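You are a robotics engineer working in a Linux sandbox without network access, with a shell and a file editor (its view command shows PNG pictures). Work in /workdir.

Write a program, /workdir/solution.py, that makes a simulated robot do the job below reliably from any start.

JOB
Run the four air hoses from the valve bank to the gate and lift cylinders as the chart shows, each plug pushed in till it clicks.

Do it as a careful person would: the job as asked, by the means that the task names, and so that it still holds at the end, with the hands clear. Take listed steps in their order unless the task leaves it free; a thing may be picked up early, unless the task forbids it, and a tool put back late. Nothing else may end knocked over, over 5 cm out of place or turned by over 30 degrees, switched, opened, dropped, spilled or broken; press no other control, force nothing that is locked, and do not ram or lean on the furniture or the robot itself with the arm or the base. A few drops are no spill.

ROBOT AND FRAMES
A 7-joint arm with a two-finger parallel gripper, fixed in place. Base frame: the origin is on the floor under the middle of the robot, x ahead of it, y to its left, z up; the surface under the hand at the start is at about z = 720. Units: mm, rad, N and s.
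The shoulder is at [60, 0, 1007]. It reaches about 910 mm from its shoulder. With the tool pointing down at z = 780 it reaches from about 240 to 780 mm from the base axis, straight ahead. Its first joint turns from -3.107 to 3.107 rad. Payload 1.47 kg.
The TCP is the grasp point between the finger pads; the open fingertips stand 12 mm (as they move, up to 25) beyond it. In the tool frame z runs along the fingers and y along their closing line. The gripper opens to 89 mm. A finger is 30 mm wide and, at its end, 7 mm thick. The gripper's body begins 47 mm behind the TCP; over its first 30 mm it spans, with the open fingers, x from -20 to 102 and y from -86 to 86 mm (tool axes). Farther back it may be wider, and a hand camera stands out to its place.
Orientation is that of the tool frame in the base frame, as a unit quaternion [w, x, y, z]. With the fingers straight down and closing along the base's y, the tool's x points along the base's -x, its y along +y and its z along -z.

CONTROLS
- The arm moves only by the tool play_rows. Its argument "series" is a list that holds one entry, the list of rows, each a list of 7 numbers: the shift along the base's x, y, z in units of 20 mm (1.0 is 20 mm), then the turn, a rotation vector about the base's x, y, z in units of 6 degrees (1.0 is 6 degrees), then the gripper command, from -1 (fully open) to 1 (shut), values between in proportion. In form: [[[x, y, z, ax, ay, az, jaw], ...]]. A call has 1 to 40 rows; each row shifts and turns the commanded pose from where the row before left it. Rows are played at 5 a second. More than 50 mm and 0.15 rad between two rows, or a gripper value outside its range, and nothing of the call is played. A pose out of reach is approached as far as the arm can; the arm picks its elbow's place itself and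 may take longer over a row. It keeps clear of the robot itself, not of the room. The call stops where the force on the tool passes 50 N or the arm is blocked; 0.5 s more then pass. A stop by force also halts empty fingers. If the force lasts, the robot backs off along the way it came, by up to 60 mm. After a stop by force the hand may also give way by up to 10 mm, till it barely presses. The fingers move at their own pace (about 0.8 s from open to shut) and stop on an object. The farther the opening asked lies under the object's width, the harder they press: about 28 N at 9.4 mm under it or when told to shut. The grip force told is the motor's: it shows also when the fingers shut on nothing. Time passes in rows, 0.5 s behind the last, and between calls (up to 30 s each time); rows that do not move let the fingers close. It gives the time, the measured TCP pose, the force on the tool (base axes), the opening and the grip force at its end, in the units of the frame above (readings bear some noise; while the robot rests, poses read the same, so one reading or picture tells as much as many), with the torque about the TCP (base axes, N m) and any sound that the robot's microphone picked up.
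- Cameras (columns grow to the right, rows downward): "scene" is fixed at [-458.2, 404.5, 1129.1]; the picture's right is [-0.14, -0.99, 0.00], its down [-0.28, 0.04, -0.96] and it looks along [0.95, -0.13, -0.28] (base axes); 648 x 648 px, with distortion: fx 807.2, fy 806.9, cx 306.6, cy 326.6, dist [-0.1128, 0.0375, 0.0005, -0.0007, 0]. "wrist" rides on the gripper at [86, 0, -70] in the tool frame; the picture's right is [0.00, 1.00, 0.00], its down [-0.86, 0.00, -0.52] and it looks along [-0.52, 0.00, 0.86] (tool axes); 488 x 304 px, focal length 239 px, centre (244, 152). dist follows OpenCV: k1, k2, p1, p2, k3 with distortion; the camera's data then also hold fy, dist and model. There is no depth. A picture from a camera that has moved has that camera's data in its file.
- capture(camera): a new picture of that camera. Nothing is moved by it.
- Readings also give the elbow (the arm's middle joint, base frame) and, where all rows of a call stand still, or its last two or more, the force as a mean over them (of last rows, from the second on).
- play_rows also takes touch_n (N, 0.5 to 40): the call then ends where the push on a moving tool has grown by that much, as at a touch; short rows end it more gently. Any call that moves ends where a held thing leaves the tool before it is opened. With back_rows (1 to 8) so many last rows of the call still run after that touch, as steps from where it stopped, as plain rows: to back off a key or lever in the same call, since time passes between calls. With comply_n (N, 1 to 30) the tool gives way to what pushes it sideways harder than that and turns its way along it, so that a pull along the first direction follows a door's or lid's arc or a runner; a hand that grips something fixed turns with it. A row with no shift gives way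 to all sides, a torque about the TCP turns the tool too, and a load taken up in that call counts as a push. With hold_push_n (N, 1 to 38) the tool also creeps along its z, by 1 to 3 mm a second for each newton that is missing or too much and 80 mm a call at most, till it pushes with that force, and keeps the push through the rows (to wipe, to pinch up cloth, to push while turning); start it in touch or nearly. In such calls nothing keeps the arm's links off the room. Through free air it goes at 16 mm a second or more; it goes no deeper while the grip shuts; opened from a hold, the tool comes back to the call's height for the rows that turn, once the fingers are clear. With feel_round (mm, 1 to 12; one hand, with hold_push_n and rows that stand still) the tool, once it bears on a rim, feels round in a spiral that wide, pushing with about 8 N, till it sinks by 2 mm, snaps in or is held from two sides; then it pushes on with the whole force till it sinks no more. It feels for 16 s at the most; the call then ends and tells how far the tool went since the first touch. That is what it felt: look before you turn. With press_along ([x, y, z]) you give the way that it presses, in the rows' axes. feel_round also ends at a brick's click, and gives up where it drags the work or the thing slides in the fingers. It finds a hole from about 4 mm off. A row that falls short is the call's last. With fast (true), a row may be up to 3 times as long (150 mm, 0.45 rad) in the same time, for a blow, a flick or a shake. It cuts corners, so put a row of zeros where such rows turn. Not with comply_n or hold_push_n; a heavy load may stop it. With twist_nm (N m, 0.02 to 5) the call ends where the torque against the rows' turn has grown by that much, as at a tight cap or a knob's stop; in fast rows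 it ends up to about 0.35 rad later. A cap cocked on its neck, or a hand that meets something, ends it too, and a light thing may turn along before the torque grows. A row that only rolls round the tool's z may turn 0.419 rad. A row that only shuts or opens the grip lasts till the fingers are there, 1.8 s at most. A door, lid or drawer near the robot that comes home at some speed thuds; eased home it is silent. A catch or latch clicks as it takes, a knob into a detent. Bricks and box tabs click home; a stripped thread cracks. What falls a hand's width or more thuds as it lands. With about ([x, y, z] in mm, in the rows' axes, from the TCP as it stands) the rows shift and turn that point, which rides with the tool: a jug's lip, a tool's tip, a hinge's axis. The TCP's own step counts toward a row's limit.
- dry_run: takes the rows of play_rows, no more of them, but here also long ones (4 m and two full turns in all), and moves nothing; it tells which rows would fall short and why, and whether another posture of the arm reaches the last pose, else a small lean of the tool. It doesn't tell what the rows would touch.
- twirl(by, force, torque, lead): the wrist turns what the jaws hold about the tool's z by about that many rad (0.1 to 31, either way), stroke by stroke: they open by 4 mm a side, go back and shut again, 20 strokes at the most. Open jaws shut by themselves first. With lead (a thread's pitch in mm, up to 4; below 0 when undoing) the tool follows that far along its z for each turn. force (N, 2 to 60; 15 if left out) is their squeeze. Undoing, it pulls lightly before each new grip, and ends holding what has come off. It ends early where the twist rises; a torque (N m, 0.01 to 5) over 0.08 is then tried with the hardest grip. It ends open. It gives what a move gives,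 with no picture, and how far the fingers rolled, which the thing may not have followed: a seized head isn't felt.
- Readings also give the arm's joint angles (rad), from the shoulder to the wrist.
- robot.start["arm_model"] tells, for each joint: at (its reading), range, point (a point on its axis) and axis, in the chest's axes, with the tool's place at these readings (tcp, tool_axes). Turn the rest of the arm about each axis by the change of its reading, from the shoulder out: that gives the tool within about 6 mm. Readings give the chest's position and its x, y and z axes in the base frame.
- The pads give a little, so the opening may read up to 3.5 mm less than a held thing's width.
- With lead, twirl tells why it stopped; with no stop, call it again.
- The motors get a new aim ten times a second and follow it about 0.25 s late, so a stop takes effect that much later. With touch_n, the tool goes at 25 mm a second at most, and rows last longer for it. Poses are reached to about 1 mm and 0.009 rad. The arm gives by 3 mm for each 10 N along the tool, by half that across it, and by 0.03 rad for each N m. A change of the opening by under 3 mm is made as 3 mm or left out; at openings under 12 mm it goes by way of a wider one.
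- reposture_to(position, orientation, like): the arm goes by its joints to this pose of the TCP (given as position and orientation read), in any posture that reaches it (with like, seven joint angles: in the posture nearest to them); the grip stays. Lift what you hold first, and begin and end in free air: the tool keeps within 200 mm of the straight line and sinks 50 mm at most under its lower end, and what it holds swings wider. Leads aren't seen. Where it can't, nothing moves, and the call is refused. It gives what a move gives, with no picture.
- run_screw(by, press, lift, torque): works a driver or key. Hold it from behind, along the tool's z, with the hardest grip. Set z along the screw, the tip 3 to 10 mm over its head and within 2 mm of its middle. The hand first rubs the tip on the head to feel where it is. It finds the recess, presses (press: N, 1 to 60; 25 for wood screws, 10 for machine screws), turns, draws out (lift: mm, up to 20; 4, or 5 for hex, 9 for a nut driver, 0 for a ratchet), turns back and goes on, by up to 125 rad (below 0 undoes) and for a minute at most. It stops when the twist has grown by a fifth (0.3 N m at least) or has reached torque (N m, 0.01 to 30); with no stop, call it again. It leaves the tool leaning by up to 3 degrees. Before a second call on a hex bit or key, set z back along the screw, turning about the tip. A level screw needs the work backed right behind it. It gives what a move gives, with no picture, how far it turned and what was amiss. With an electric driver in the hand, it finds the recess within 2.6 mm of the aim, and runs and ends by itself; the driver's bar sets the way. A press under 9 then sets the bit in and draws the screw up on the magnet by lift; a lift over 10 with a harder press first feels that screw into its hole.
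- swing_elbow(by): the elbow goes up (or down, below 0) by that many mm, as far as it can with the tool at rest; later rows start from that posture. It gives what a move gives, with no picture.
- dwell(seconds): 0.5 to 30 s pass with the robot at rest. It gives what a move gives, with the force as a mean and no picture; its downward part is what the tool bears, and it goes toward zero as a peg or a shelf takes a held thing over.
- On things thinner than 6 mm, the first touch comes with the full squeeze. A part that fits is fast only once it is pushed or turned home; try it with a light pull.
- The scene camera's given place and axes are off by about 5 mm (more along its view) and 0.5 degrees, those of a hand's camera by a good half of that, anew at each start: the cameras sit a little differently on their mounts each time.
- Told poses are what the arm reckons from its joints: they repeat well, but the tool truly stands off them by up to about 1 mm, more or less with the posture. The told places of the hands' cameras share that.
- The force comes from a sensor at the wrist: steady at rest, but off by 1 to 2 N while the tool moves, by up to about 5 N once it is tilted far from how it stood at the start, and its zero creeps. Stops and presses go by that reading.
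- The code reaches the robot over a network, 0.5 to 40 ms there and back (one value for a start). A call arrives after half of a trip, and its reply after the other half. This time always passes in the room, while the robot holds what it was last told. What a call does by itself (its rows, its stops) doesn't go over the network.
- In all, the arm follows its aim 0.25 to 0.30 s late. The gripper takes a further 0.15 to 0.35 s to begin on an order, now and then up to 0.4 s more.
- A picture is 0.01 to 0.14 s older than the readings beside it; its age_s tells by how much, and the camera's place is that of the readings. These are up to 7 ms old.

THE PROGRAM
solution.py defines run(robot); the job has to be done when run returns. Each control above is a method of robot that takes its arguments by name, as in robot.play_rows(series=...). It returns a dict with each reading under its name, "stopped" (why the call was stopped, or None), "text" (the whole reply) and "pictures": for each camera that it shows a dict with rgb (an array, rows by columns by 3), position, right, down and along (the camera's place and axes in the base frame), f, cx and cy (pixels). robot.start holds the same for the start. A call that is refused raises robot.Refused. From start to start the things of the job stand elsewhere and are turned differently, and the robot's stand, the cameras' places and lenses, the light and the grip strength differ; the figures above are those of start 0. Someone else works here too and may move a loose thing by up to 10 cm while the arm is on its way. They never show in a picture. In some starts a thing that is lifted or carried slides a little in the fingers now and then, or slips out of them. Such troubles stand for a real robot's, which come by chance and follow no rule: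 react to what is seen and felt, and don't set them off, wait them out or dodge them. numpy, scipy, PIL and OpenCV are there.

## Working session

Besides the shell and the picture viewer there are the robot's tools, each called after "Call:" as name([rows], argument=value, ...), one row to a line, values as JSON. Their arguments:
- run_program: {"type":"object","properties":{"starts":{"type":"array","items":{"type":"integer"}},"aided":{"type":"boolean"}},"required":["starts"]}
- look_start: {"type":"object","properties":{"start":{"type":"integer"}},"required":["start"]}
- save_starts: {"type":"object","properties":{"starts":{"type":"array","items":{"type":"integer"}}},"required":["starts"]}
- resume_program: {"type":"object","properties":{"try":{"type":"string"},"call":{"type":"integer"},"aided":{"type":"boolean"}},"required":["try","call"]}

Start 0 reads:
time: 0.0
position: [364.7, 142.3, 1089.4]
orientation: [0.0, 0.0, 1.0, 0.0]
wrist_force: [0.0, 0.0, 0.0]
moment: [0.0, 0.0, 0.0]
width: 88.8
grip_force: 0.1
joint angles: [1.201, -0.59, -0.546, 2.131, -0.293, 1.532, -2.396]
elbow: [40.1, -127.1, 1275.9]
chest position: [-0.1, -0.1, 1007.0]
chest axes: [[1.0, -0.0002, 0.0], [0.0002, 1.0, 0.0], [0.0, 0.0, 1.0]]
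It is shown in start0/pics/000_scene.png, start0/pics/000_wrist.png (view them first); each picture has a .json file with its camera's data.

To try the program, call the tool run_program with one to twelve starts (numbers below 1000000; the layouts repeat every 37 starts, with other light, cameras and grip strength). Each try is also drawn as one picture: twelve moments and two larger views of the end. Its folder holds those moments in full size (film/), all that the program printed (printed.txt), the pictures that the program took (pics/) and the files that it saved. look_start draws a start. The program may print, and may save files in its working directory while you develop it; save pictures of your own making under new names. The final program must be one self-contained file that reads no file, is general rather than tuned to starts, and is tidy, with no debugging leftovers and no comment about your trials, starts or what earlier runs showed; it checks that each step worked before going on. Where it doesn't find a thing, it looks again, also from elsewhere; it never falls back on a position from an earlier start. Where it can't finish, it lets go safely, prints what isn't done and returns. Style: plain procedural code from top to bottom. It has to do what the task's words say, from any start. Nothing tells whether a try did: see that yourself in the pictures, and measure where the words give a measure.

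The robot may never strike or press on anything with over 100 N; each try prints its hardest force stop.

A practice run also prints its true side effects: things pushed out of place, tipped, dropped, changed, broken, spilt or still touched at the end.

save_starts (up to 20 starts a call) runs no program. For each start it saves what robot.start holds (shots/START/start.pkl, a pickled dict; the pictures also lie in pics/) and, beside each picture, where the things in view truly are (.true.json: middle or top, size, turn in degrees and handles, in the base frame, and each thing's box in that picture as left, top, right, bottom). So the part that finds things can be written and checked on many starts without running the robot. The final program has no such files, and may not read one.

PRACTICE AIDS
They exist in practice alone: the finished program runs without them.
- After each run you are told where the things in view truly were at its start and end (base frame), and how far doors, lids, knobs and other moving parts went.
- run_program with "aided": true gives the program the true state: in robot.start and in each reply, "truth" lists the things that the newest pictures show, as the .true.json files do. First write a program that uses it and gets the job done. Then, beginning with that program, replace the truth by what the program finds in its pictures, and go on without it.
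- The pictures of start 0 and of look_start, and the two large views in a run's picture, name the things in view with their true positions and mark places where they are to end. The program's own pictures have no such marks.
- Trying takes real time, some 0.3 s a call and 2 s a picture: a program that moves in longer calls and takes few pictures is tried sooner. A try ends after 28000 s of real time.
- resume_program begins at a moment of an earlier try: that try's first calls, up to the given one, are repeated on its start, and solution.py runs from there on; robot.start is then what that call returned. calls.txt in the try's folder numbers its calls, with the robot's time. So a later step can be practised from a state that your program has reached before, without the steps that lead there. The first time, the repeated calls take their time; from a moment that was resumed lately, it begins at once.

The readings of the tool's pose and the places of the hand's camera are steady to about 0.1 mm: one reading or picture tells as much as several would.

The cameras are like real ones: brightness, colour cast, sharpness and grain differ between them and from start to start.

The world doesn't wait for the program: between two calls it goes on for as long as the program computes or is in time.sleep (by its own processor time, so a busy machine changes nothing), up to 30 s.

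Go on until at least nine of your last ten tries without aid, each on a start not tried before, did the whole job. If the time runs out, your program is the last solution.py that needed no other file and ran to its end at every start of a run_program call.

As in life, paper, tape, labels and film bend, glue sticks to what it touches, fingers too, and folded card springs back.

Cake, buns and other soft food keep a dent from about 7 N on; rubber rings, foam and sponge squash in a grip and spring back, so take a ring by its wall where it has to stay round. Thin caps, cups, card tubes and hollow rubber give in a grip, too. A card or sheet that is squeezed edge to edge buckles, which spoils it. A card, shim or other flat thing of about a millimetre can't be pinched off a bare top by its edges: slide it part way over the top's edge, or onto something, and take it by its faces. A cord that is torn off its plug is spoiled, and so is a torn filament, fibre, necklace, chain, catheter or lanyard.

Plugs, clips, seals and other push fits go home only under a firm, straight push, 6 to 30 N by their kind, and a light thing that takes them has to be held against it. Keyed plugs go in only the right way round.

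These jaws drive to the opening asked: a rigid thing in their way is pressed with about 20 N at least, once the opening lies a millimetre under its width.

```bash
cd /workdir; ls -laR . | head -50; cat start0/pics/*.json; nproc; free -g; python3 -c "import sys, cv2, scipy, numpy; print(sys.version, cv2.__version__, scipy.__version__, numpy.__version__)"
```

```text
.:
total 16
drwxr-xr-x  4 agent agent 4096 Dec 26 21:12 .
drwxr-xr-x 22 root  root  4096 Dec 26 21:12 ..
drwxr-xr-x  2 agent agent 4096 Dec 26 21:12 pics
drwxr-xr-x  3 agent agent 4096 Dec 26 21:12 start0

./pics:
total 8
drwxr-xr-x 2 agent agent 4096 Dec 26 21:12 .
drwxr-xr-x 4 agent agent 4096 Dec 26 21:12 ..

./start0:
total 12
drwxr-xr-x 3 agent agent 4096 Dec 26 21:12 .
drwxr-xr-x 4 agent agent 4096 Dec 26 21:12 ..
drwxr-xr-x 2 agent agent 4096 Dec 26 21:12 pics

./start0/pics:
total 836
drwxr-xr-x 2 agent agent   4096 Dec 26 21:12 .
drwxr-xr-x 3 agent agent   4096 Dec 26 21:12 ..
-rw-r--r-- 1 agent agent    277 Jan  1  1970 000_scene.json
-rw-r--r-- 1 agent agent 591232 Jan  1  1970 000_scene.png
-rw-r--r-- 1 agent agent    191 Jan  1  1970 000_wrist.json
-rw-r--r-- 1 agent agent 244779 Jan  1  1970 000_wrist.png
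{"position": [-458.2, 404.5, 1129.1], "right": [-0.1353, -0.9908, 0.0], "down": [-0.2771, 0.0379, -0.9601], "along": [0.9512, -0.1299, -0.2797], "f": 807.2, "cx": 306.6, "cy": 326.6, "fy": 806.9, "dist": [-0.1128, 0.0375, 0.0005, -0.0007, 0], "model": "radial", "age_s": 0.027}{"position": [278.0, 142.4, 1159.2], "right": [0.0005, 1.0, 0.0007], "down": [0.856, -0.0008, 0.5171], "along": [0.5171, 0.0003, -0.856], "f": 238.7, "cx": 244.0, "cy": 152.0, "age_s": 0.026}2
               total        used        free      shared  buff/cache   available
Mem:               3           0           3           0           0           3
Swap:              0           0           0
3.13.15 (main, Aug  5 2026, 12:25:43) [GCC 15.3.0] 4.12.0 1.16.1 2.3.5
```

View /workdir/start0/pics/000_scene.png

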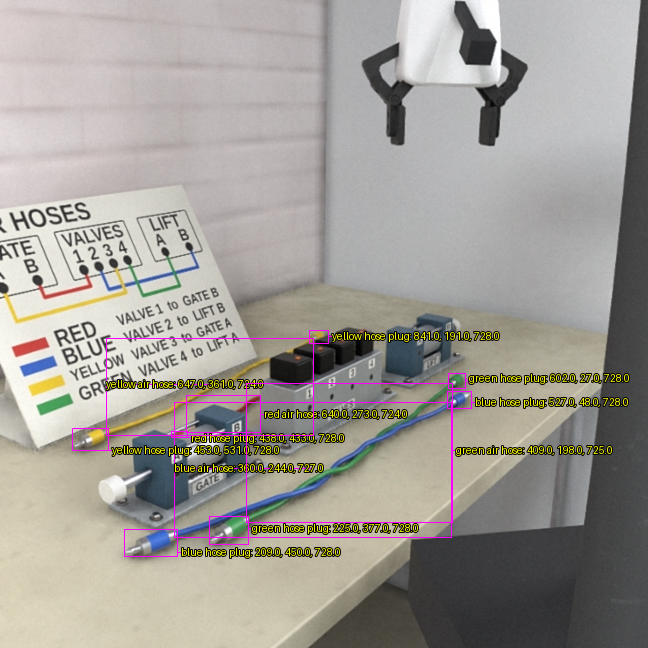

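View /workdir/start0/pics/000_wrist.png

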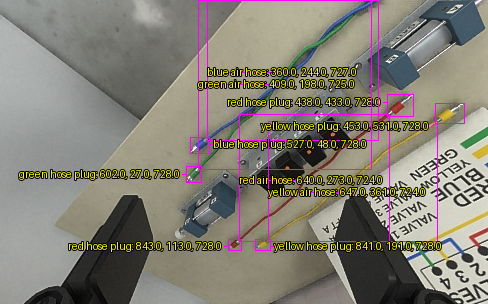

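Call:
save_starts(starts=[0,1,2,3,4,5,6,7,8,9,10,11,12,13,14,15,16,17,18,19])

```text
shots/0: start.pkl, pics/000_scene.true.json, pics/000_wrist.true.json
shots/1: start.pkl, pics/000_scene.true.json, pics/000_wrist.true.json
shots/2: start.pkl, pics/000_scene.true.json, pics/000_wrist.true.json
shots/3: start.pkl, pics/000_scene.true.json, pics/000_wrist.true.json
shots/4: start.pkl, pics/000_scene.true.json, pics/000_wrist.true.json
shots/5: start.pkl, pics/000_scene.true.json, pics/000_wrist.true.json
shots/6: start.pkl, pics/000_scene.true.json, pics/000_wrist.true.json
shots/7: start.pkl, pics/000_scene.true.json, pics/000_wrist.true.json
shots/8: start.pkl, pics/000_scene.true.json, pics/000_wrist.true.json
shots/9: start.pkl, pics/000_scene.true.json, pics/000_wrist.true.json
shots/10: start.pkl, pics/000_scene.true.json, pics/000_wrist.true.json
shots/11: start.pkl, pics/000_scene.true.json, pics/000_wrist.true.json
shots/12: start.pkl, pics/000_scene.true.json, pics/000_wrist.true.json
shots/13: start.pkl, pics/000_scene.true.json, pics/000_wrist.true.json
shots/14: start.pkl, pics/000_scene.true.json, pics/000_wrist.true.json
shots/15: start.pkl, pics/000_scene.true.json, pics/000_wrist.true.json
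shots/16: start.pkl, pics/000_scene.true.json, pics/000_wrist.true.json
shots/17: start.pkl, pics/000_scene.true.json, pics/000_wrist.true.json
shots/18: start.pkl, pics/000_scene.true.json, pics/000_wrist.true.json
shots/19: start.pkl, pics/000_scene.true.json, pics/000_wrist.true.json
```

Call:
look_start(start=1)

```text
time: 0.0
position: [417.4, -218.9, 1105.0]
orientation: [0.0, 0.001, 1.0, 0.0]
wrist_force: [0.0, 0.0, 0.0]
moment: [0.0, 0.0, 0.0]
width: 88.8
grip_force: 0.1
joint angles: [-0.744, -0.197, 0.169, 1.852, 0.033, 1.484, 2.564]
elbow: [61.1, 10.9, 1304.1]
chest position: [-0.1, 0.2, 1007.1]
chest axes: [[1.0, -0.0002, 0.0], [0.0002, 1.0, 0.0], [0.0, 0.0, 1.0]]
pictures: runs/002_start1/pics/000_scene.png, runs/002_start1/pics/000_wrist.png
```

Call:
save_starts(starts=[20,21,22,23,24,25,26,27,28,29,30,31,32,33,34,35,36])

```text
shots/20: start.pkl, pics/000_scene.true.json, pics/000_wrist.true.json
shots/21: start.pkl, pics/000_scene.true.json, pics/000_wrist.true.json
shots/22: start.pkl, pics/000_scene.true.json, pics/000_wrist.true.json
shots/23: start.pkl, pics/000_scene.true.json, pics/000_wrist.true.json
shots/24: start.pkl, pics/000_scene.true.json, pics/000_wrist.true.json
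shots/25: start.pkl, pics/000_scene.true.json, pics/000_wrist.true.json
shots/26: start.pkl, pics/000_scene.true.json, pics/000_wrist.true.json
shots/27: start.pkl, pics/000_scene.true.json, pics/000_wrist.true.json
shots/28: start.pkl, pics/000_scene.true.json, pics/000_wrist.true.json
shots/29: start.pkl, pics/000_scene.true.json, pics/000_wrist.true.json
shots/30: start.pkl, pics/000_scene.true.json, pics/000_wrist.true.json
shots/31: start.pkl, pics/000_scene.true.json, pics/000_wrist.true.json
shots/32: start.pkl, pics/000_scene.true.json, pics/000_wrist.true.json
shots/33: start.pkl, pics/000_scene.true.json, pics/000_wrist.true.json
shots/34: start.pkl, pics/000_scene.true.json, pics/000_wrist.true.json
shots/35: start.pkl, pics/000_scene.true.json, pics/000_wrist.true.json
shots/36: start.pkl, pics/000_scene.true.json, pics/000_wrist.true.json
```

```bash
cd /workdir; ls -R shots/0; cat shots/0/pics/*.true.json; python3 -c "
import pickle
d=pickle.load(open('shots/0/start.pkl','rb'))
for k,v in d.items():
    if k=='pictures':
        for c,p in v.items():
            print(c,{a:(b if a!='rgb' else b.shape) for a,b in p.items()})
    else: print(k,repr(v))
"
```

```text
shots/0:
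pics
start.pkl

shots/0/pics:
000_scene.json
000_scene.png
000_scene.true.json
000_wrist.json
000_wrist.png
000_wrist.true.json
{"time_s": 0.0, "things": [{"name": "red air hose", "centre": [640.0, 273.0, 724.0], "corners": [[456.0, 418.0, 728.0], [456.0, 418.0, 728.0], [825.0, 128.0, 728.0], [825.0, 128.0, 728.0]], "top_z": 728.0, "box": [186, 395, 260, 432]}, {"name": "red hose plug", "centre": [438.0, 433.0, 728.0], "size": [16.0, 16.0, 50.0], "yaw": -165.0, "tilt": 90, "foot_top_z": [720.0, 736.0], "box": [171, 431, 187, 437]}, {"name": "red hose plug", "centre": [843.0, 113.0, 728.0], "size": [16.0, 16.0, 50.0], "yaw": -154.0, "tilt": 90, "foot_top_z": [720.0, 736.0]}, {"name": "blue air hose", "centre": [360.0, 244.0, 727.0], "corners": [[220.0, 430.0, 729.0], [512.0, 66.0, 728.0], [512.0, 66.0, 728.0], [220.0, 430.0, 729.0]], "top_z": 730.0, "box": [174, 402, 451, 537]}, {"name": "blue hose plug", "centre": [209.0, 450.0, 728.0], "size": [16.0, 16.0, 50.0], "yaw": 11.0, "tilt": 88, "foot_top_z": [718.0, 738.0], "box": [124, 529, 177, 556]}, {"name": "blue hose plug", "centre": [527.0, 48.0, 728.0], "size": [16.0, 16.0, 50.0], "yaw": -141.0, "tilt": 90, "foot_top_z": [719.0, 737.0], "box": [447, 391, 471, 408]}, {"name": "yellow air hose", "centre": [647.0, 361.0, 724.0], "corners": [[470.0, 516.0, 728.0], [470.0, 516.0, 728.0], [824.0, 206.0, 728.0], [824.0, 206.0, 728.0]], "top_z": 728.0, "box": [106, 338, 313, 435]}, {"name": "yellow hose plug", "centre": [453.0, 531.0, 728.0], "size": [16.0, 16.0, 50.0], "yaw": -148.0, "tilt": 90, "foot_top_z": [720.0, 736.0], "box": [72, 428, 108, 450]}, {"name": "yellow hose plug", "centre": [841.0, 191.0, 728.0], "size": [16.0, 16.0, 50.0], "yaw": 156.0, "tilt": 90, "foot_top_z": [720.0, 736.0], "box": [309, 330, 328, 343]},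 {"name": "green air hose", "centre": [409.0, 198.0, 725.0], "corners": [[242.0, 361.0, 728.0], [242.0, 361.0, 728.0], [585.0, 41.0, 728.0], [585.0, 41.0, 728.0]], "top_z": 729.0, "box": [246, 383, 452, 522]}, {"name": "green hose plug", "centre": [225.0, 377.0, 728.0], "size": [16.0, 16.0, 50.0], "yaw": 47.0, "tilt": 90, "foot_top_z": [719.0, 737.0], "box": [209, 516, 248, 544]}, {"name": "green hose plug", "centre": [602.0, 27.0, 728.0], "size": [16.0, 16.0, 50.0], "yaw": -131.0, "tilt": 90, "foot_top_z": [719.0, 737.0], "box": [448, 373, 465, 388]}]}{"time_s": 0.0, "things": [{"name": "red air hose", "centre": [640.0, 273.0, 724.0], "corners": [[456.0, 418.0, 728.0], [456.0, 418.0, 728.0], [825.0, 128.0, 728.0], [825.0, 128.0, 728.0]], "top_z": 728.0, "box": [239, 114, 389, 241]}, {"name": "red hose plug", "centre": [438.0, 433.0, 728.0], "size": [16.0, 16.0, 50.0], "yaw": -165.0, "tilt": 90, "foot_top_z": [720.0, 736.0], "box": [387, 94, 413, 116]}, {"name": "red hose plug", "centre": [843.0, 113.0, 728.0], "size": [16.0, 16.0, 50.0], "yaw": -154.0, "tilt": 90, "foot_top_z": [720.0, 736.0], "box": [228, 239, 241, 250]}, {"name": "blue air hose", "centre": [360.0, 244.0, 727.0], "corners": [[220.0, 430.0, 729.0], [512.0, 66.0, 728.0], [512.0, 66.0, 728.0], [220.0, 430.0, 729.0]], "top_z": 730.0, "box": [207, 0, 378, 140]}, {"name": "blue hose plug", "centre": [209.0, 450.0, 728.0], "size": [16.0, 16.0, 50.0], "yaw": 11.0, "tilt": 88, "foot_top_z": [718.0, 738.0]}, {"name": "blue hose plug", "centre": [527.0, 48.0, 728.0], "size": [16.0, 16.0, 50.0], "yaw": -141.0, "tilt": 90, "foot_top_z": [719.0, 737.0], "box": [190, 137, 209, 153]}, {"name": "yellow air hose", "centre": [647.0, 361.0, 724.0], "corners": [[470.0, 516.0, 728.0], [470.0, 516.0, 728.0], [824.0, 206.0, 728.0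], [824.0, 206.0, 728.0]], "top_z": 728.0, "box": [268, 121, 437, 241]}, {"name": "yellow hose plug", "centre": [453.0, 531.0, 728.0], "size": [16.0, 16.0, 50.0], "yaw": -148.0, "tilt": 90, "foot_top_z": [720.0, 736.0], "box": [435, 103, 464, 123]}, {"name": "yellow hose plug", "centre": [841.0, 191.0, 728.0], "size": [16.0, 16.0, 50.0], "yaw": 156.0, "tilt": 90, "foot_top_z": [720.0, 736.0], "box": [255, 239, 270, 250]}, {"name": "green air hose", "centre": [409.0, 198.0, 725.0], "corners": [[242.0, 361.0, 728.0], [242.0, 361.0, 728.0], [585.0, 41.0, 728.0], [585.0, 41.0, 728.0]], "top_z": 729.0, "box": [198, 0, 371, 169]}, {"name": "green hose plug", "centre": [225.0, 377.0, 728.0], "size": [16.0, 16.0, 50.0], "yaw": 47.0, "tilt": 90, "foot_top_z": [719.0, 737.0]}, {"name": "green hose plug", "centre": [602.0, 27.0, 728.0], "size": [16.0, 16.0, 50.0], "yaw": -131.0, "tilt": 90, "foot_top_z": [719.0, 737.0], "box": [186, 166, 201, 182]}]}stopped None
text 'time: 0.0\nposition: [364.7, 142.3, 1089.4]\norientation: [0.0, 0.0, 1.0, 0.0]\nwrist_force: [0.0, 0.0, 0.0]\nmoment: [0.0, 0.0, 0.0]\nwidth: 88.8\ngrip_force: 0.1\njoint angles: [1.201, -0.59, -0.546, 2.131, -0.293, 1.532, -2.396]\nelbow: [40.1, -127.1, 1275.9]\nchest position: [-0.1, -0.1, 1007.0]\nchest axes: [[1.0, -0.0002, 0.0], [0.0002, 1.0, 0.0], [0.0, 0.0, 1.0]]'
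time 0.0
position [364.7, 142.3, 1089.4]
orientation [0.0, 0.0, 1.0, 0.0]
wrist_force [0.0, 0.0, 0.0]
moment [0.0, 0.0, 0.0]
width 88.8
grip_force 0.1
joint angles [1.201, -0.59, -0.546, 2.131, -0.293, 1.532, -2.396]
elbow [40.1, -127.1, 1275.9]
chest position [-0.1, -0.1, 1007.0]
chest axes [[1.0, -0.0002, 0.0], [0.0002, 1.0, 0.0], [0.0, 0.0, 1.0]]
scene {'position': array([-458.2,  404.5, 1129.1]), 'right': array([-0.1353, -0.9908,  0.    ]), 'down': array([-0.2771,  0.0379, -0.9601]), 'along': array([ 0.9512, -0.1299, -0.2797]), 'f': 807.2, 'cx': 306.6, 'cy': 326.6, 'fy': 806.9, 'dist': array([-0.1128,  0.0375,  0.0005, -0.0007,  0.    ]), 'model': 'radial', 'age_s': 0.027, 'rgb': (648, 648, 3)}
wrist {'position': array([ 278. ,  142.4, 1159.2]), 'right': array([5.e-04, 1.e+00, 7.e-04]), 'down': array([ 8.560e-01, -8.000e-04,  5.171e-01]), 'along': array([ 5.171e-01,  3.000e-04, -8.560e-01]), 'f': 238.7, 'cx': 244.0, 'cy': 152.0, 'age_s': 0.026, 'rgb': (304, 488, 3)}
arm_model {'at': [1.20044, -0.5894, -0.54559, 2.13105, -0.29269, 1.5317, -2.39686], 'range': [[-3.05433, 3.05433], [-2.02458, 2.05949], [-3.05433, 3.05433], [-0.05236, 3.15905], [-3.05433, 3.05433], [-1.65806, 3.10669], [-3.05433, 3.05433]], 'point': [[60.0, 0.0, 0.0], [60.0, 0.0, 0.0], [1.1, -151.8, 243.6], [40.0, -126.9, 268.5], [308.9, 90.6, 329.2], [308.9, 90.6, 329.2], [364.7, 142.1, 232.2]], 'axis': [[0.0, 0.0, 1.0], [-0.9322, 0.362, 0.0], [-0.2012, -0.5181, 0.8313], [-0.6407, 0.7116, 0.2884], [0.7346, 0.6773, -0.0393], [-0.6779, 0.7352, 0.0002], [-0.0003, 0.0, -1.0]], 'slides': [False, False, False, False, False, False, False], 'tcp': [364.7, 142.1, 82.4], 'tool_axes': [[-1.0, -0.0001, 0.0003], [-0.0001, 1.0, 0.0], [-0.0003, 0.0, -1.0]]}
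```

View /workdir/runs/002_start1/pics/000_scene.png

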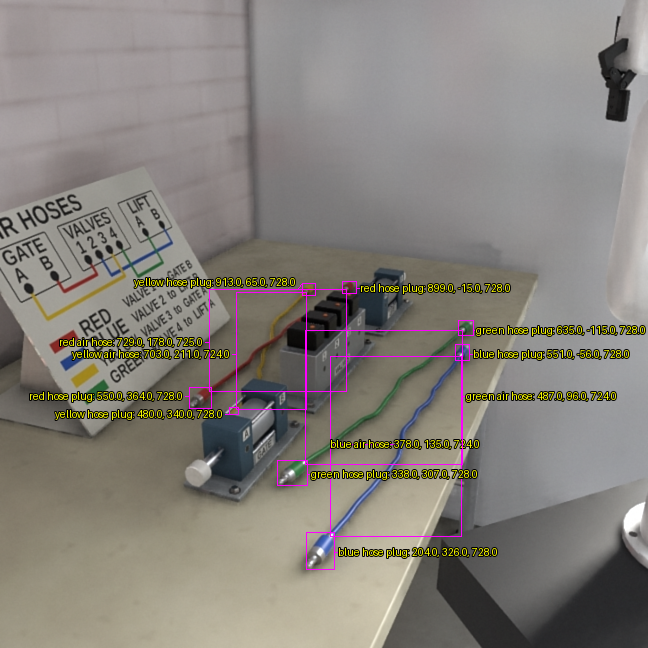

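```bash
cd /workdir; mkdir -p v; cat > mont.py <<'E'
import pickle,numpy as np,cv2
def load(s): return pickle.load(open(f'shots/{s}/start.pkl','rb'))
for g in range(0,37,9):
    ims=[]
    for s in range(g,g+9):
        if s<37:
            im=load(s)['pictures']['scene']['rgb'][:,:,::-1].copy()
            cv2.putText(im,str(s),(10,30),0,1,(0,0,255),2)
        else: im=np.zeros((648,648,3),np.uint8)
        ims.append(im)
    cv2.imwrite(f'v/scene{g}.jpg',np.vstack([np.hstack(ims[i*3:i*3+3]) for i in range(3)]),[1,92])
for g in range(0,37,20):
    ims=[]
    for s in range(g,g+20):
        if s<37:
            im=load(s)['pictures']['wrist']['rgb'][:,:,::-1].copy()
            cv2.putText(im,str(s),(10,30),0,1,(0,0,255),2)
        else: im=np.zeros((304,488,3),np.uint8)
        ims.append(im)
    cv2.imwrite(f'v/wrist{g}.jpg',np.vstack([np.hstack(ims[i*4:i*4+4]) for i in range(5)]),[1,92])
E
python3 mont.py
```

```text
(no output)
```

View /workdir/v/scene0.jpg

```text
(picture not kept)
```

View /workdir/v/wrist0.jpg

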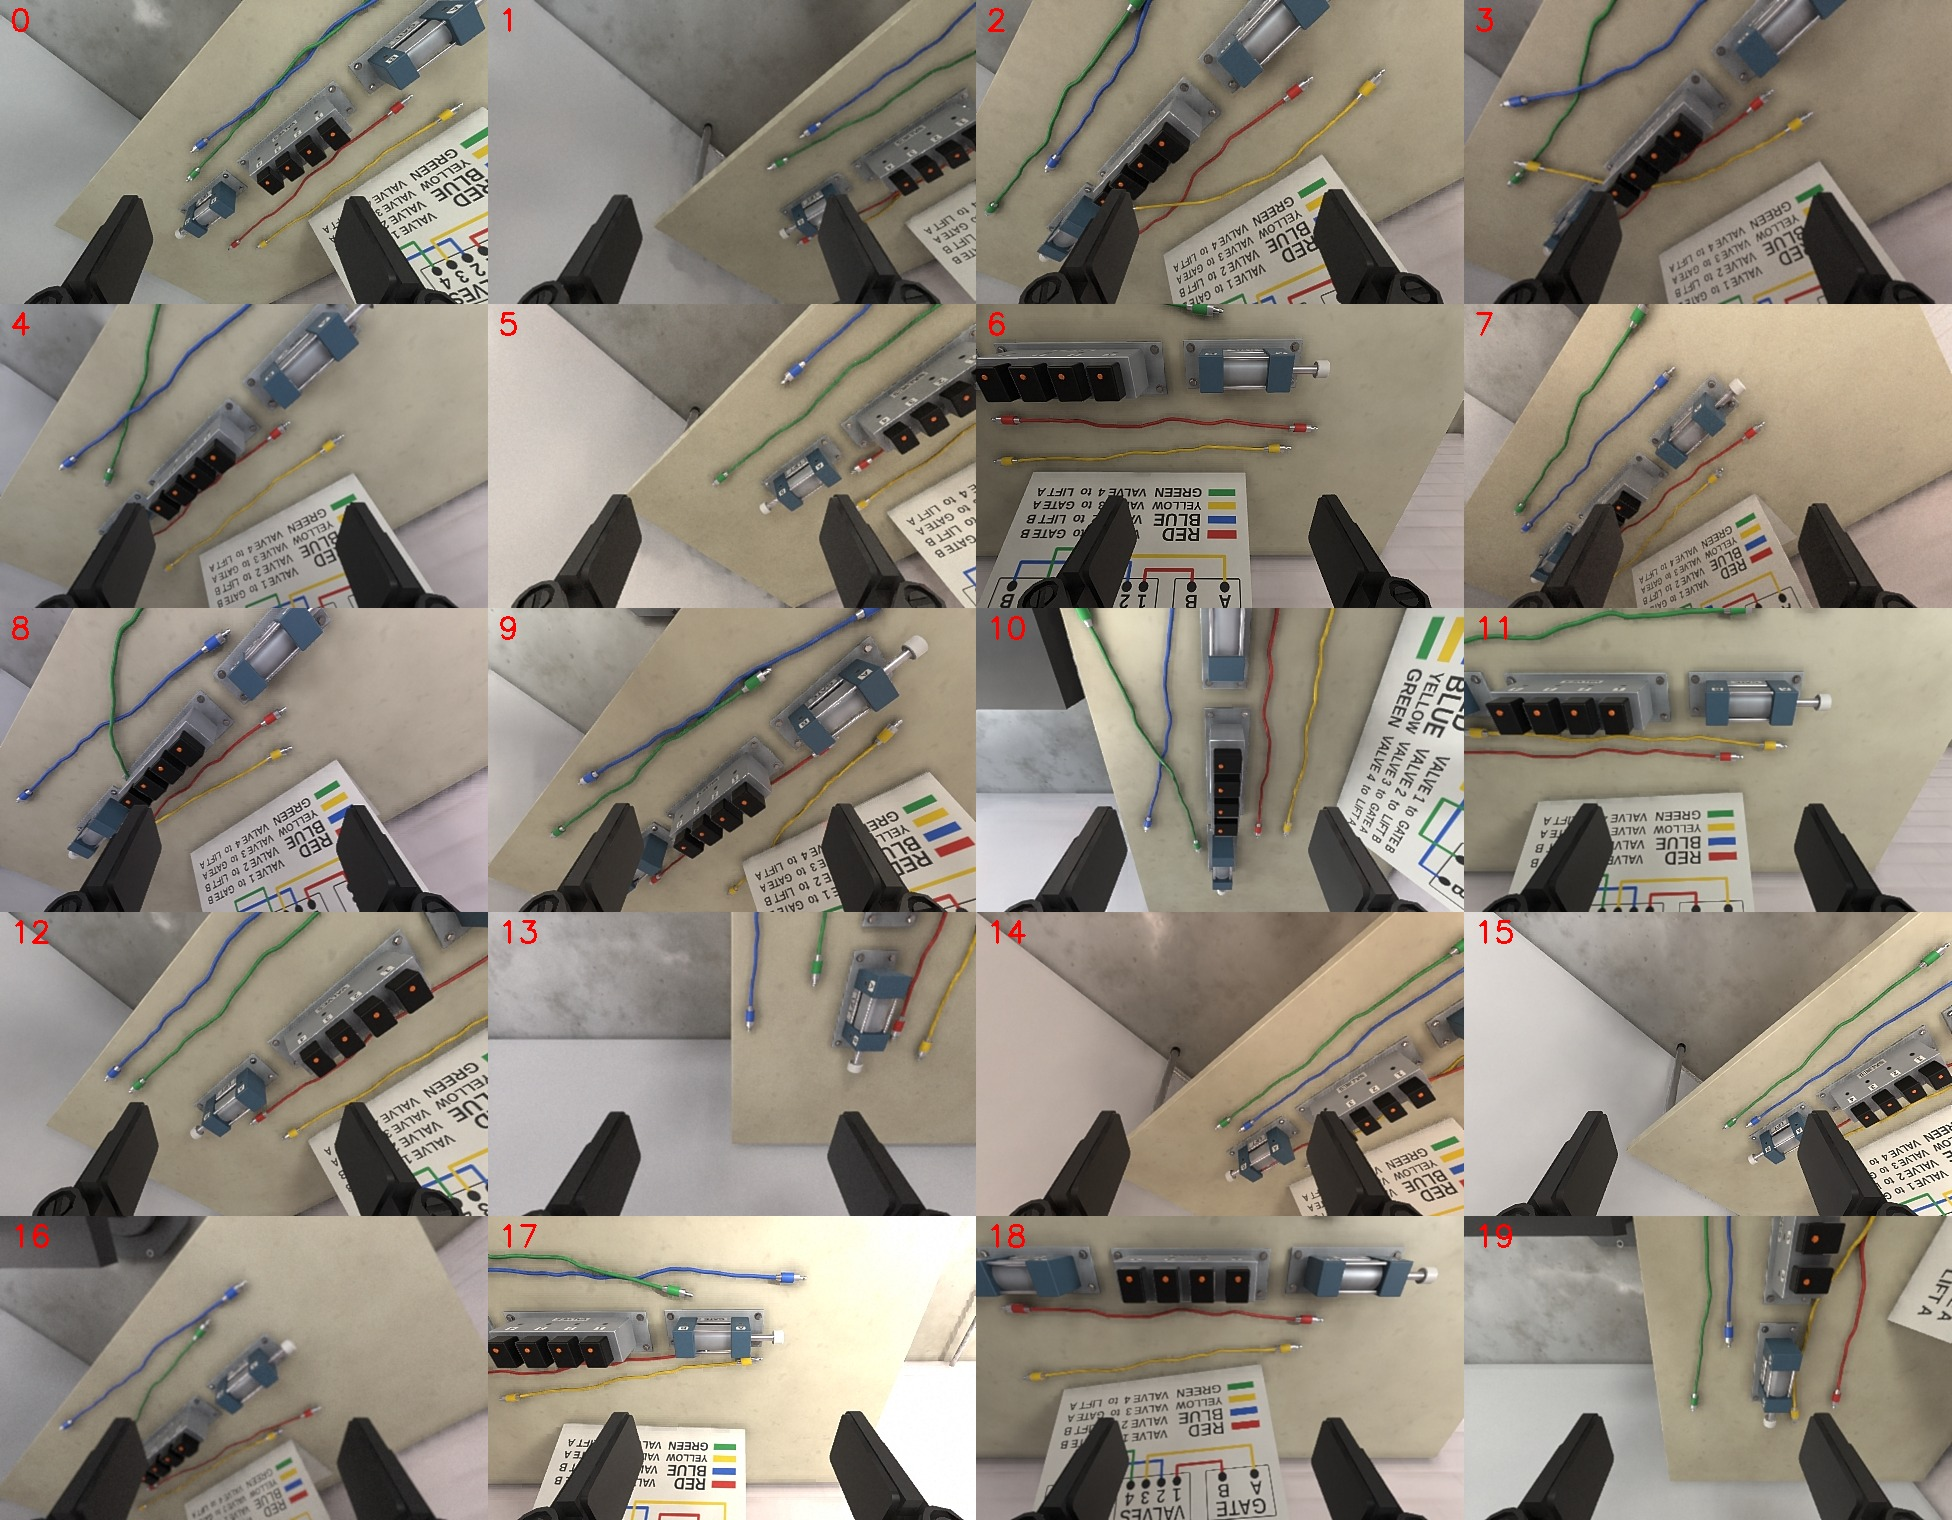

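View /workdir/v/scene9.jpg

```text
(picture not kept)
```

View /workdir/v/scene18.jpg

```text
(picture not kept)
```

View /workdir/v/scene27.jpg

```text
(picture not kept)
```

```bash
cd /workdir; cat > t1.py <<'E'
import pickle,numpy as np,cv2,json
np.set_printoptions(precision=0,suppress=True,linewidth=200)
def load(s): return pickle.load(open(f'shots/{s}/start.pkl','rb'))
for s in range(37):
    d=load(s)
    T={}
    for c in('scene','wrist'):
        for t in json.load(open(f'shots/{s}/pics/000_{c}.true.json'))['things']:
            T[(t['name'],tuple(t['centre']))]=t
    names=set(k[0] for k in T)
    out=''
    for col in('red','yellow','blue','green'):
        out+=col[0]+':'+' '.join('(%d,%d,%d)'%k[1] for k in T if k[0]==col+' hose plug')+' '
    print(s,np.array(d['position']),out,[n for n in names if 'hose' not in n])
print([ (np.round(load(s)['joint angles'],1).tolist()) for s in range(12)])
print([ (load(s)['pictures']['wrist']['f']) for s in range(12)])
print([ (load(s)['chest position']) for s in range(12)])
E
python3 t1.py
```

```text
0 [ 365.  142. 1089.] r:(438,433,728) (843,113,728) y:(453,531,728) (841,191,728) b:(209,450,728) (527,48,728) g:(225,377,728) (602,27,728)  []
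1 [ 417. -219. 1105.] r:(550,364,728) (899,-15,728) y:(480,340,728) (913,65,728) b:(204,326,728) (551,-56,728) g:(338,307,728) (635,-115,728)  []
2 [ 426.  321. 1009.] r:(445,435,728) (819,83,728) y:(440,542,728) (691,125,728) b:(197,365,728) (579,18,728) g:(327,221,728) (690,-145,728)  []
3 [ 472.  251. 1019.] r:(511,330,728) (883,-26,728) y:(547,398,728) (630,-71,735) b:(264,385,728) (514,-55,728) g:(285,225,728) (666,-118,728)  []
4 [ 394.  361. 1047.] r:(489,423,728) (851,55,728) y:(515,523,728) (883,161,728) b:(244,432,728) (556,20,728) g:(169,380,728) (589,89,728)  []
5 [ 461.  -88. 1087.] r:(295,548,728) (665,190,728) y:(381,549,728) (779,220,728) b:(106,382,728) (471,17,728) g:(342,256,728) (700,-116,728)  []
6 [ 440.  -27. 1038.] r:(529,116,728) (511,-399,728) y:(570,76,728) (595,-440,728) b:(241,42,729) (374,-451,728) g:(350,-48,728)  []
7 [ 278.  406. 1066.] r:(382,490,728) (731,110,728) y:(486,419,728) (889,97,728) b:(284,332,728) (641,-41,728) g:(189,306,728) (579,-32,728)  []
8 [ 412.  340. 1048.] r:(472,388,729) (860,56,729) y:(545,404,728) (861,-2,728) b:(355,297,729) (650,-127,729) g:(226,293,728) (670,121,729)  []
9 [ 308.  264. 1013.] r:(409,420,728) (787,68,728) y:(383,517,728) (831,264,729) b:(210,442,728) (477,0,728) g:(301,299,728) (617,-109,728)  []
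10 [ 115.  465. 1051.] r:(-56,546,728) (460,557,728) y:(455,624,728) b:(-64,410,728) (440,302,728) g:(21,274,728) (516,413,728)  []
11 [ 450.   -4. 1034.] r:(585,36,728) (577,-480,728) y:(562,112,728) (538,-404,728) b:(347,138,728) (285,-375,728) g:(356,44,728) (404,-470,728)  []
12 [ 467.   85. 1036.] r:(391,483,728) (750,113,728) y:(456,575,728) (797,188,728) b:(282,208,728) (634,-169,728) g:(313,251,728) (663,-129,728)  []
13 [ 438.  291. 1082.] r:(15,604,728) (531,603,728) y:(58,659,728) (574,671,728) b:(-4,332,728) (512,324,728) g:(-87,415,728) (428,431,728)  []
14 [ 404. -148. 1052.] r:(543,354,729) y:(448,403,728) (859,92,728) b:(350,267,728) (726,-86,728) g:(346,217,728) (718,-141,728)  []
15 [ 369. -134. 1103.] r:(424,560,728) (770,177,728) y:(500,587,728) (821,183,728) b:(351,339,728) (725,-17,728) g:(336,253,728) (732,-78,728)  []
16 [ 186.  441. 1082.] r:(474,596,728) (765,170,728) y:(547,516,728) (875,118,728) b:(201,426,728) (515,17,728) g:(272,365,728) (671,37,728)  []
17 [ 394.   88. 1068.] r:(521,14,728) y:(538,121,728) (627,-388,728) b:(385,182,728) (370,-333,728) g:(406,-3,729)  []
18 [ 443.  -94. 1072.] r:(504,66,728) (485,-450,728) y:(560,37,728) (627,-475,728) b:(230,202,728) (260,-313,728) g:(340,66,728) (318,-450,728)  []
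19 [ 232.  347. 1059.] r:(-50,562,728) (463,616,728) y:(25,655,728) (508,539,728) b:(-197,358,728) (318,385,728) g:(-40,379,729) (472,318,728)  []
20 [ 404.  314. 1089.] r:(459,254,739) (877,43,728) y:(475,464,728) (790,56,728) b:(225,354,728) (530,-63,728) g:(259,272,729) (676,-33,728)  []
21 [ 376.  -17. 1077.] r:(327,635,728) (696,275,728) y:(478,613,728) (792,203,728) b:(275,306,728) (634,-65,728) g:(170,430,728) (561,93,728)  []
22 [ 439.  200. 1090.] r:(495,462,728) (898,157,728) y:(593,417,728) (904,5,728) b:(422,253,728) (755,-141,728) g:(353,226,728) (709,-148,728)  []
23 [ 343.  135. 1110.] r:(31,685,728) (536,577,728) y:(-81,621,729) (430,617,728) b:(116,289,728) (632,267,728) g:(-69,345,728) (447,325,728)  []
24 [ 397.  357. 1053.] r:(393,508,728) (773,158,728) y:(474,463,728) (887,154,728) b:(234,383,728) (583,3,728) g:(290,304,728) (629,-85,728)  []
25 [ 220. -355. 1055.] r:(495,-146,728) (558,-659,728) y:(538,-64,728) (487,-577,728) b:(221,-178,728) (222,-686,728) g:(330,-80,728) (309,-596,728)  []
26 [ 442.  137. 1009.] r:(498,361,728) (848,-19,728) y:(429,451,728) (821,114,728) b:(272,382,728) (531,-63,728) g:(625,-44,728)  []
27 [ 236.  284. 1088.] r:(453,558,728) (722,136,728) y:(369,525,728) (755,185,728) b:(225,327,728) (623,-2,728) g:(330,210,728) (678,-171,728)  []
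28 [ 397.  357. 1047.] r:(53,536,728) (569,545,728) y:(-40,553,728) (472,616,728) b:(25,292,728) (526,404,728) g:(-30,372,728) (485,351,728)  []
29 [ -61.  447. 1011.] r:(47,595,728) (558,667,728) y:(-88,709,728) (427,675,728) b:(64,414,728) (579,396,728) g:(-92,325,728) (417,325,728)  []
30 [ 340.  125. 1110.] r:(382,455,728) (762,107,728) y:(478,535,728) (836,162,728) b:(170,342,728) (519,-38,728) g:(226,408,728) (544,2,728)  []
31 [ 427.  265. 1023.] r:(391,495,728) (756,131,728) y:(399,441,728) (765,77,728) b:(297,343,728) (643,-40,728) g:(152,357,728) (524,0,728)  []
32 [ 413.  129. 1048.] r:(504,-14,728) y:(518,164,728) (587,-347,728) b:(245,184,728) (246,-332,728) g:(333,27,728) (320,-489,728)  []
33 [ 440.   46. 1107.] r:(453,401,728) (804,23,728) y:(451,520,728) (825,164,728) b:(305,200,728) (703,-128,728) g:(190,350,728) (602,39,728)  []
34 [ 320. -426. 1057.] r:(588,-181,728) (548,-696,728) y:(664,-14,728) (616,-528,728) b:(280,-23,728) (407,-521,728) g:(391,-157,729) (366,-660,728)  []
35 [ 136.  442. 1097.] r:(-43,539,728) (472,582,728) y:(-147,577,728) (365,638,728) b:(-134,397,728) (371,288,728) g:(11,296,728) (526,330,728)  []
36 [ 404.  -58. 1077.] r:(566,24,728) (548,-491,728) y:(660,23,728) (593,-489,728) b:(391,-108,728) (380,-624,728) g:(383,64,728) (357,-452,728)  []
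[[1.2, -0.6, -0.5, 2.1, -0.3, 1.5, -2.4], [-0.7, -0.2, 0.2, 1.9, 0.0, 1.5, 2.6], [0.7, 0.0, 0.0, 1.9, -0.0, 1.2, -2.4], [0.5, 0.0, 0.1, 1.9, -0.0, 1.3, -2.6], [0.8, 0.0, 0.0, 1.8, 0.0, 1.3, -2.3], [-0.8, -0.3, 0.5, 1.9, 0.1, 1.4, 2.8], [1.3, -0.8, -1.0, 2.1, -0.7, 1.6, -2.6], [1.0, -0.1, 0.0, 1.8, 0.0, 1.4, -2.1], [0.7, 0.0, 0.0, 1.8, 0.0, 1.3, -2.4], [0.8, -0.4, 0.0, 2.3, 0.0, 1.2, -2.3], [1.4, -0.0, 0.0, 1.8, 0.0, 1.3, -1.7], [1.4, -0.8, -1.0, 2.1, -0.7, 1.5, -2.6]]
[238.7, 238.7, 238.7, 238.7, 238.7, 238.7, 238.7, 238.7, 238.7, 238.7, 238.7, 238.7]
[[-0.1, -0.1, 1007.0], [-0.1, 0.2, 1007.1], [-0.2, 0.2, 1006.9], [-0.1, 0.2, 1007.1], [0.0, -0.1, 1007.0], [0.1, 0.0, 1007.2], [-0.1, 0.1, 1007.1], [0.0, 0.1, 1006.9], [-0.0, 0.0, 1007.2], [-0.1, -0.1, 1007.0], [0.1, 0.1, 1006.9], [-0.0, 0.1, 1006.9]]
```

```bash
cd /workdir; cat > lib0.py <<'E'
import numpy as np, cv2, pickle
from scipy.spatial.transform import Rotation as Rot
np.set_printoptions(precision=2,suppress=True,linewidth=200)
def rays(cam,uv):
    uv=np.asarray(uv,float).reshape(-1,2)
    if 'dist' in cam:
        K=np.array([[cam['f'],0,cam['cx']],[0,cam['fy'],cam['cy']],[0,0,1]])
        n=cv2.undistortPoints(uv[:,None],K,np.array(cam['dist']))[:,0]
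    else: n=(uv-[cam['cx'],cam['cy']])/cam['f']
    d=n[:,:1]*cam['right']+n[:,1:]*cam['down']+cam['along']
    return d/np.linalg.norm(d,axis=1)[:,None]
def tri(obs):
    A=np.zeros((3,3));b=np.zeros(3)
    for cam,uv in obs:
        d=rays(cam,uv)[0];M=np.eye(3)-np.outer(d,d);A+=M;b+=M@cam['position']
    return np.linalg.solve(A,b)
def dots(rgb):
    h=cv2.cvtColor(rgb,cv2.COLOR_RGB2HSV)
    m=((h[...,0]>4)&(h[...,0]<17)&(h[...,1]>120)&(h[...,2]>70)).astype(np.uint8)
    n,l,st,c=cv2.connectedComponentsWithStats(m)
    return [(c[i],st[i,4]) for i in range(1,n)]
E
cat > t2.py <<'E'
from lib0 import *
for s in (0,12):
  d=pickle.load(open(f'shots/{s}/start.pkl','rb'))
  for c in d['pictures']: print(c,[x for x in dots(d['pictures'][c]['rgb']) if x[1]>3])
d=pickle.load(open(f'shots/0/start.pkl','rb'))['pictures']
print(tri([(d['scene'],(296,357)),(d['wrist'],(332,133))]))
print(tri([(d['scene'],(361,332)),(d['wrist'],(267,181))]))
E
python3 t2.py
```

```text
scene [(array([360.5, 332.5]), np.int32(4)), (array([341. , 340.5]), np.int32(6)), (array([319.88, 349.12]), np.int32(8)), (array([297.31, 357.85]), np.int32(13))]
wrist [(array([396.5, 112. ]), np.int32(6)), (array([363.86, 132.  ]), np.int32(7)), (array([332.4, 133.8]), np.int32(15)), (array([308.5, 151.5]), np.int32(14)), (array([336.29, 153.57]), np.int32(7)), (array([331.89, 159.33]), np.int32(9)), (array([325.89, 163.  ]), np.int32(9)), (array([286.87, 167.53]), np.int32(15)), (array([304.13, 182.03]), np.int32(71)), (array([266.75, 182.33]), np.int32(12)), (array([285.53, 202.53]), np.int32(15)), (array([276.12, 210.47]), np.int32(17)), (array([269.4, 215. ]), np.int32(5)), (array([252.92, 227.16]), np.int32(63))]
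scene [(array([291.67, 299.56]), np.int32(9)), (array([269.33, 312.33]), np.int32(12)), (array([246.5 , 325.29]), np.int32(14))]
wrist [(array([411.97,  76.26]), np.int32(34)), (array([375.97, 102.73]), np.int32(30)), (array([344.26, 126.59]), np.int32(27)), (array([315.71, 148.  ]), np.int32(24))]
[450.37 287.85 821.14]
[546.11 189.05 820.99]
```

```bash
cd /workdir; cat > base.py <<'E'
import numpy as np, cv2, pickle
from scipy.spatial.transform import Rotation as Rot
np.set_printoptions(precision=2,suppress=True,linewidth=200)
S={}
def pose(r):
    w,x,y,z=r['orientation']
    return np.array(r['position'],float),Rot.from_quat([x,y,z,w]).as_matrix()
def down(psi,lean=0,roll=0):
    x=np.array([np.cos(psi),np.sin(psi),0]);z=np.array([0,0,-1.]);y=np.cross(z,x)
    return np.stack([x,y,z],1)@Rot.from_rotvec([0,lean,0]).as_matrix()@Rot.from_rotvec([roll,0,0]).as_matrix()
def move(robot,p,R,jaw=-1,step=40,**kw):
    p0,R0=pose(S['r'])
    d=np.array(p)-p0;w=Rot.from_matrix(R@R0.T).as_rotvec()
    n=int(max(1,np.ceil(np.linalg.norm(d)/step),np.ceil(np.linalg.norm(w)/0.14)))
    row=[*(d/n/20),*(np.degrees(w)/n/6),jaw]
    r=robot.play_rows(series=[[[float(v) for v in row]]*n],**kw)
    S['r']=r
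    p1,R1=pose(r)
    print('move',np.array(p),'err',p1-p,np.degrees(Rot.from_matrix(R1@R.T).as_rotvec()),r['stopped'],r['joint angles'],r['wrist_force'],r['width'],r['time'])
    return r
SH=[]
def shot(robot,cam='wrist'):
    r=robot.capture(camera=cam)
    SH.append({k:v for k,v in r.items()})
    pickle.dump(SH,open('shots.pkl','wb'))
    return r
E
cat base.py > solution.py; cat >> solution.py <<'E'
def run(robot):
    S['r']=robot.start
    C=np.array([498,238,720.]);n=np.array([.718,.696,0]);u=np.array([.696,-.718,0]);Z=np.array([0,0,1.])
    a=np.arctan2(n[1],n[0])
    r=move(robot,C-n*130+Z*250,down(a+np.pi-0.4));print(r['text']);print(r.keys())
    r=shot(robot);print(r['text']);print(r.keys())
    move(robot,C-n*100+Z*160,down(a+np.pi-0.4,-0.3));shot(robot)
    move(robot,C-n*100+Z*160-u*200,down(a+np.pi-0.4,-0.3));shot(robot)
    move(robot,C-n*100+Z*200,down(a+np.pi/2));shot(robot)
    move(robot,C+Z*250,down(a));shot(robot)
    for du in(-220,0,220):
        move(robot,C-n*70+Z*130+u*du,down(a,0.9));shot(robot)
        move(robot,C-n*50+Z*100+u*du,down(a,1.1));shot(robot)
    shot(robot,'scene')
    print(robot.dry_run(series=[[[10,0,0,0,0,0,-1],[10,0,0,0,0,0,-1]]]))
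E
```

```text
(no output)
```

Call:
run_program(starts=[0])

```text
start 0: the program ran to its end; ended at 19 s after 24 calls; force stops 0; side effects: none; picture: runs/004_start0/film.png
truly, at the start (base frame, mm): red air hose middle [640.0, 273.0, 724.0]; red hose plug middle [438.0, 433.0, 728.0], turned -165.0 degrees; red hose plug middle [843.0, 113.0, 728.0], turned -154.0 degrees; blue air hose middle [360.0, 244.0, 727.0]; blue hose plug middle [209.0, 450.0, 728.0], turned 11.0 degrees; blue hose plug middle [527.0, 48.0, 728.0], turned -141.0 degrees; yellow air hose middle [647.0, 361.0, 724.0]; yellow hose plug middle [453.0, 531.0, 728.0], turned -148.0 degrees; yellow hose plug middle [841.0, 191.0, 728.0], turned 156.0 degrees; green air hose middle [409.0, 198.0, 725.0]; green hose plug middle [225.0, 377.0, 728.0], turned 47.0 degrees; green hose plug middle [602.0, 27.0, 728.0], turned -131.0 degrees
truly, at the end (base frame, mm): red air hose middle [640.0, 273.0, 724.0]; red hose plug middle [438.0, 433.0, 728.0], turned -165.0 degrees; red hose plug middle [843.0, 113.0, 728.0], turned -154.0 degrees; blue air hose middle [360.0, 244.0, 727.0]; blue hose plug middle [209.0, 450.0, 728.0], turned 11.0 degrees; blue hose plug middle [527.0, 48.0, 728.0], turned -141.0 degrees; yellow air hose middle [647.0, 361.0, 724.0]; yellow hose plug middle [453.0, 531.0, 728.0], turned -148.0 degrees; yellow hose plug middle [841.0, 191.0, 728.0], turned 156.0 degrees; green air hose middle [409.0, 198.0, 725.0]; green hose plug middle [225.0, 377.0, 728.0], turned 47.0 degrees; green hose plug middle [602.0, 27.0, 728.0], turned -131.0 degrees
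: [-0.003, -0.186, 0.983, 0.0]
wrist_force: [0.1, 0.1, 0.0]
moment: [-0.01, 0.0, 0.0]
width: 88.8
grip_force: 0.0
joint angles: [1.299, -0.464, -0.792, 2.339, -0.349, 1.169, -2.81]
elbow: [70.0, -105.0, 1285.9]
joints allow a turn about the tool's z of: [6.283, -0.873]
chest position: [-0.1, -0.1, 1007.0]
chest axes: [[1.0, 0.0, 0.0], [0.0, 1.0, 0.0], [0.0, 0.0, 1.0]]
dict_keys(['stopped', 'text', 'time', 'position', 'orientation', 'wrist_force', 'moment', 'width', 'grip_force', 'joint angles', 'elbow', "joints allow a turn about the tool's z of", 'chest position', 'chest axes', 'pictures'])
taken
dict_keys(['stopped', 'text', 'taken', 'pictures'])
move [426.2 168.4 880. ] err [-0.3  0.4  0.3] [ 0.19 -0.44 -0.32] None [1.225, -0.367, -0.843, 2.665, -0.614, 0.487, -2.616] [0.3, 0.2, 0.4] 88.8 2.6
move [287. 312. 880.] err [-0.6 -0.1 -0.1] [-0.24 -0.06 -0.24] None [1.379, -0.304, -0.394, 2.672, -0.553, 0.576, -2.077] [-0.1, 0.5, 0.0] 88.8 4.2
move [426.2 168.4 920. ] err [ 0.3 -0.1 -0.3] [0.15 0.06 0.2 ] None [1.148, -0.213, -0.696, 2.358, -0.161, 0.953, -1.787] [-0.1, 0.1, 0.0] 88.8 6.6
move [498. 238. 970.] err [1.  0.  0.7] [-0.28 -0.24 -0.06] None [1.066, 0.115, -0.593, 1.916, 0.066, 1.129, -0.323] [0.0, 0.1, -0.1] 88.8 9.6
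move [294.62 347.24 850.  ] err [-0.22 -0.14  0.3 ] [ 0.05 -0.05  0.42] None [0.461, 0.283, 0.806, 2.909, 0.607, -0.977, -0.237] [-0.7, 0.4, -0.2] 88.8 12.3
move [308.98 361.16 820.  ] err [-0.38  0.64 -0.2 ] [-0.18  0.3  -0.18] None [0.586, 0.744, 0.588, 2.766, 0.408, -1.485, -0.276] [-1.4, 0.8, -0.5] 88.8 13.4
move [447.74 189.28 850.  ] err [-0.84 -0.88 -0.9 ] [ 0.18 -0.38  0.16] None [-0.185, 0.244, 0.276, 2.857, -0.674, -0.827, -0.03] [-0.9, 0.3, -0.2] 88.8 15.2
move [462.1 203.2 820. ] err [0.3 0.  0.3] [-0.04  0.3   0.05] None [-0.115, 0.623, 0.262, 2.759, -0.539, -1.196, -0.274] [-1.1, 0.9, -0.5] 88.8 16.3
move [600.86  31.32 850.  ] err [ 0.34  0.18 -0.2 ] [ 0.12 -0.25 -0.43] None [-0.485, 0.595, 0.119, 2.061, -1.613, -0.74, 0.641] [-0.9, 0.7, -0.6] 88.8 18.3
move [615.22  45.24 820.  ] err [0.08 0.16 0.8 ] [0.04 0.05 0.28] None [-0.539, 0.805, 0.19, 2.068, -1.347, -0.885, 0.267] [-1.4, 0.9, -1.3] 88.8 19.3
{'stopped': None, 'text': 'would fall short: row 1, 2 (row 1: the arm is stretched; short by 25.0 mm and 0.0 rad; no clear posture reaches the last pose from here)', 'would fall short': 'row 1, 2 (row 1: the arm is stretched; short by 25.0 mm and 0.0 rad; no clear posture reaches the last pose from here)', 'pictures': {}}
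```

```bash
cd /workdir; ls runs/004_start0 runs/004_start0/*/; cat runs/004_start0/calls.txt | head -5; cat > m.py <<'E'
import sys,cv2,numpy as np,glob
# m.py out cols scale files...
out,cols,sc=sys.argv[1],int(sys.argv[2]),float(sys.argv[3])
ims=[]
for f in sys.argv[4:]:
    im=cv2.imread(f);im=cv2.resize(im,None,fx=sc,fy=sc,interpolation=cv2.INTER_CUBIC if sc>1 else cv2.INTER_AREA)
    cv2.putText(im,f.split('/')[-1][:-4],(4,16),0,.5,(0,0,255),1);ims.append(im)
h=max(i.shape[0] for i in ims);w=max(i.shape[1] for i in ims)
rows=-(-len(ims)//cols);M=np.zeros((rows*h,cols*w,3),np.uint8)
for k,i in enumerate(ims): M[k//cols*h:k//cols*h+i.shape[0],k%cols*w:k%cols*w+i.shape[1]]=i
cv2.imwrite(out,M,[1,93])
E
python3 m.py v/a.jpg 3 1.2 runs/004_start0/pics/*wrist.png
```

```text
runs/004_start0:
calls.txt
film
film.png
pics
printed.txt
shots.pkl
solution.py

runs/004_start0/film/:
00_0s.png
01_0s.png
02_7s.png
03_7s.png
04_12s.png
05_12s.png
06_18s.png
07_18s.png
08_19s.png
09_19s.png
10_19s.png
11_19s.png

runs/004_start0/pics/:
000_scene.json
000_scene.png
000_wrist.json
000_wrist.png
002_wrist.json
002_wrist.png
004_wrist.json
004_wrist.png
006_wrist.json
006_wrist.png
009_wrist.json
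009_wrist.png
011_wrist.json
011_wrist.png
014_wrist.json
014_wrist.png
016_wrist.json
016_wrist.png
018_wrist.json
018_wrist.png
020_wrist.json
020_wrist.png
023_wrist.json
023_wrist.png
025_wrist.json
025_wrist.png
026_scene.json
026_scene.png
1 1.4 s play_rows
2 1.4 s capture
3 2.6 s play_rows
4 2.6 s capture
5 4.2 s play_rows
```

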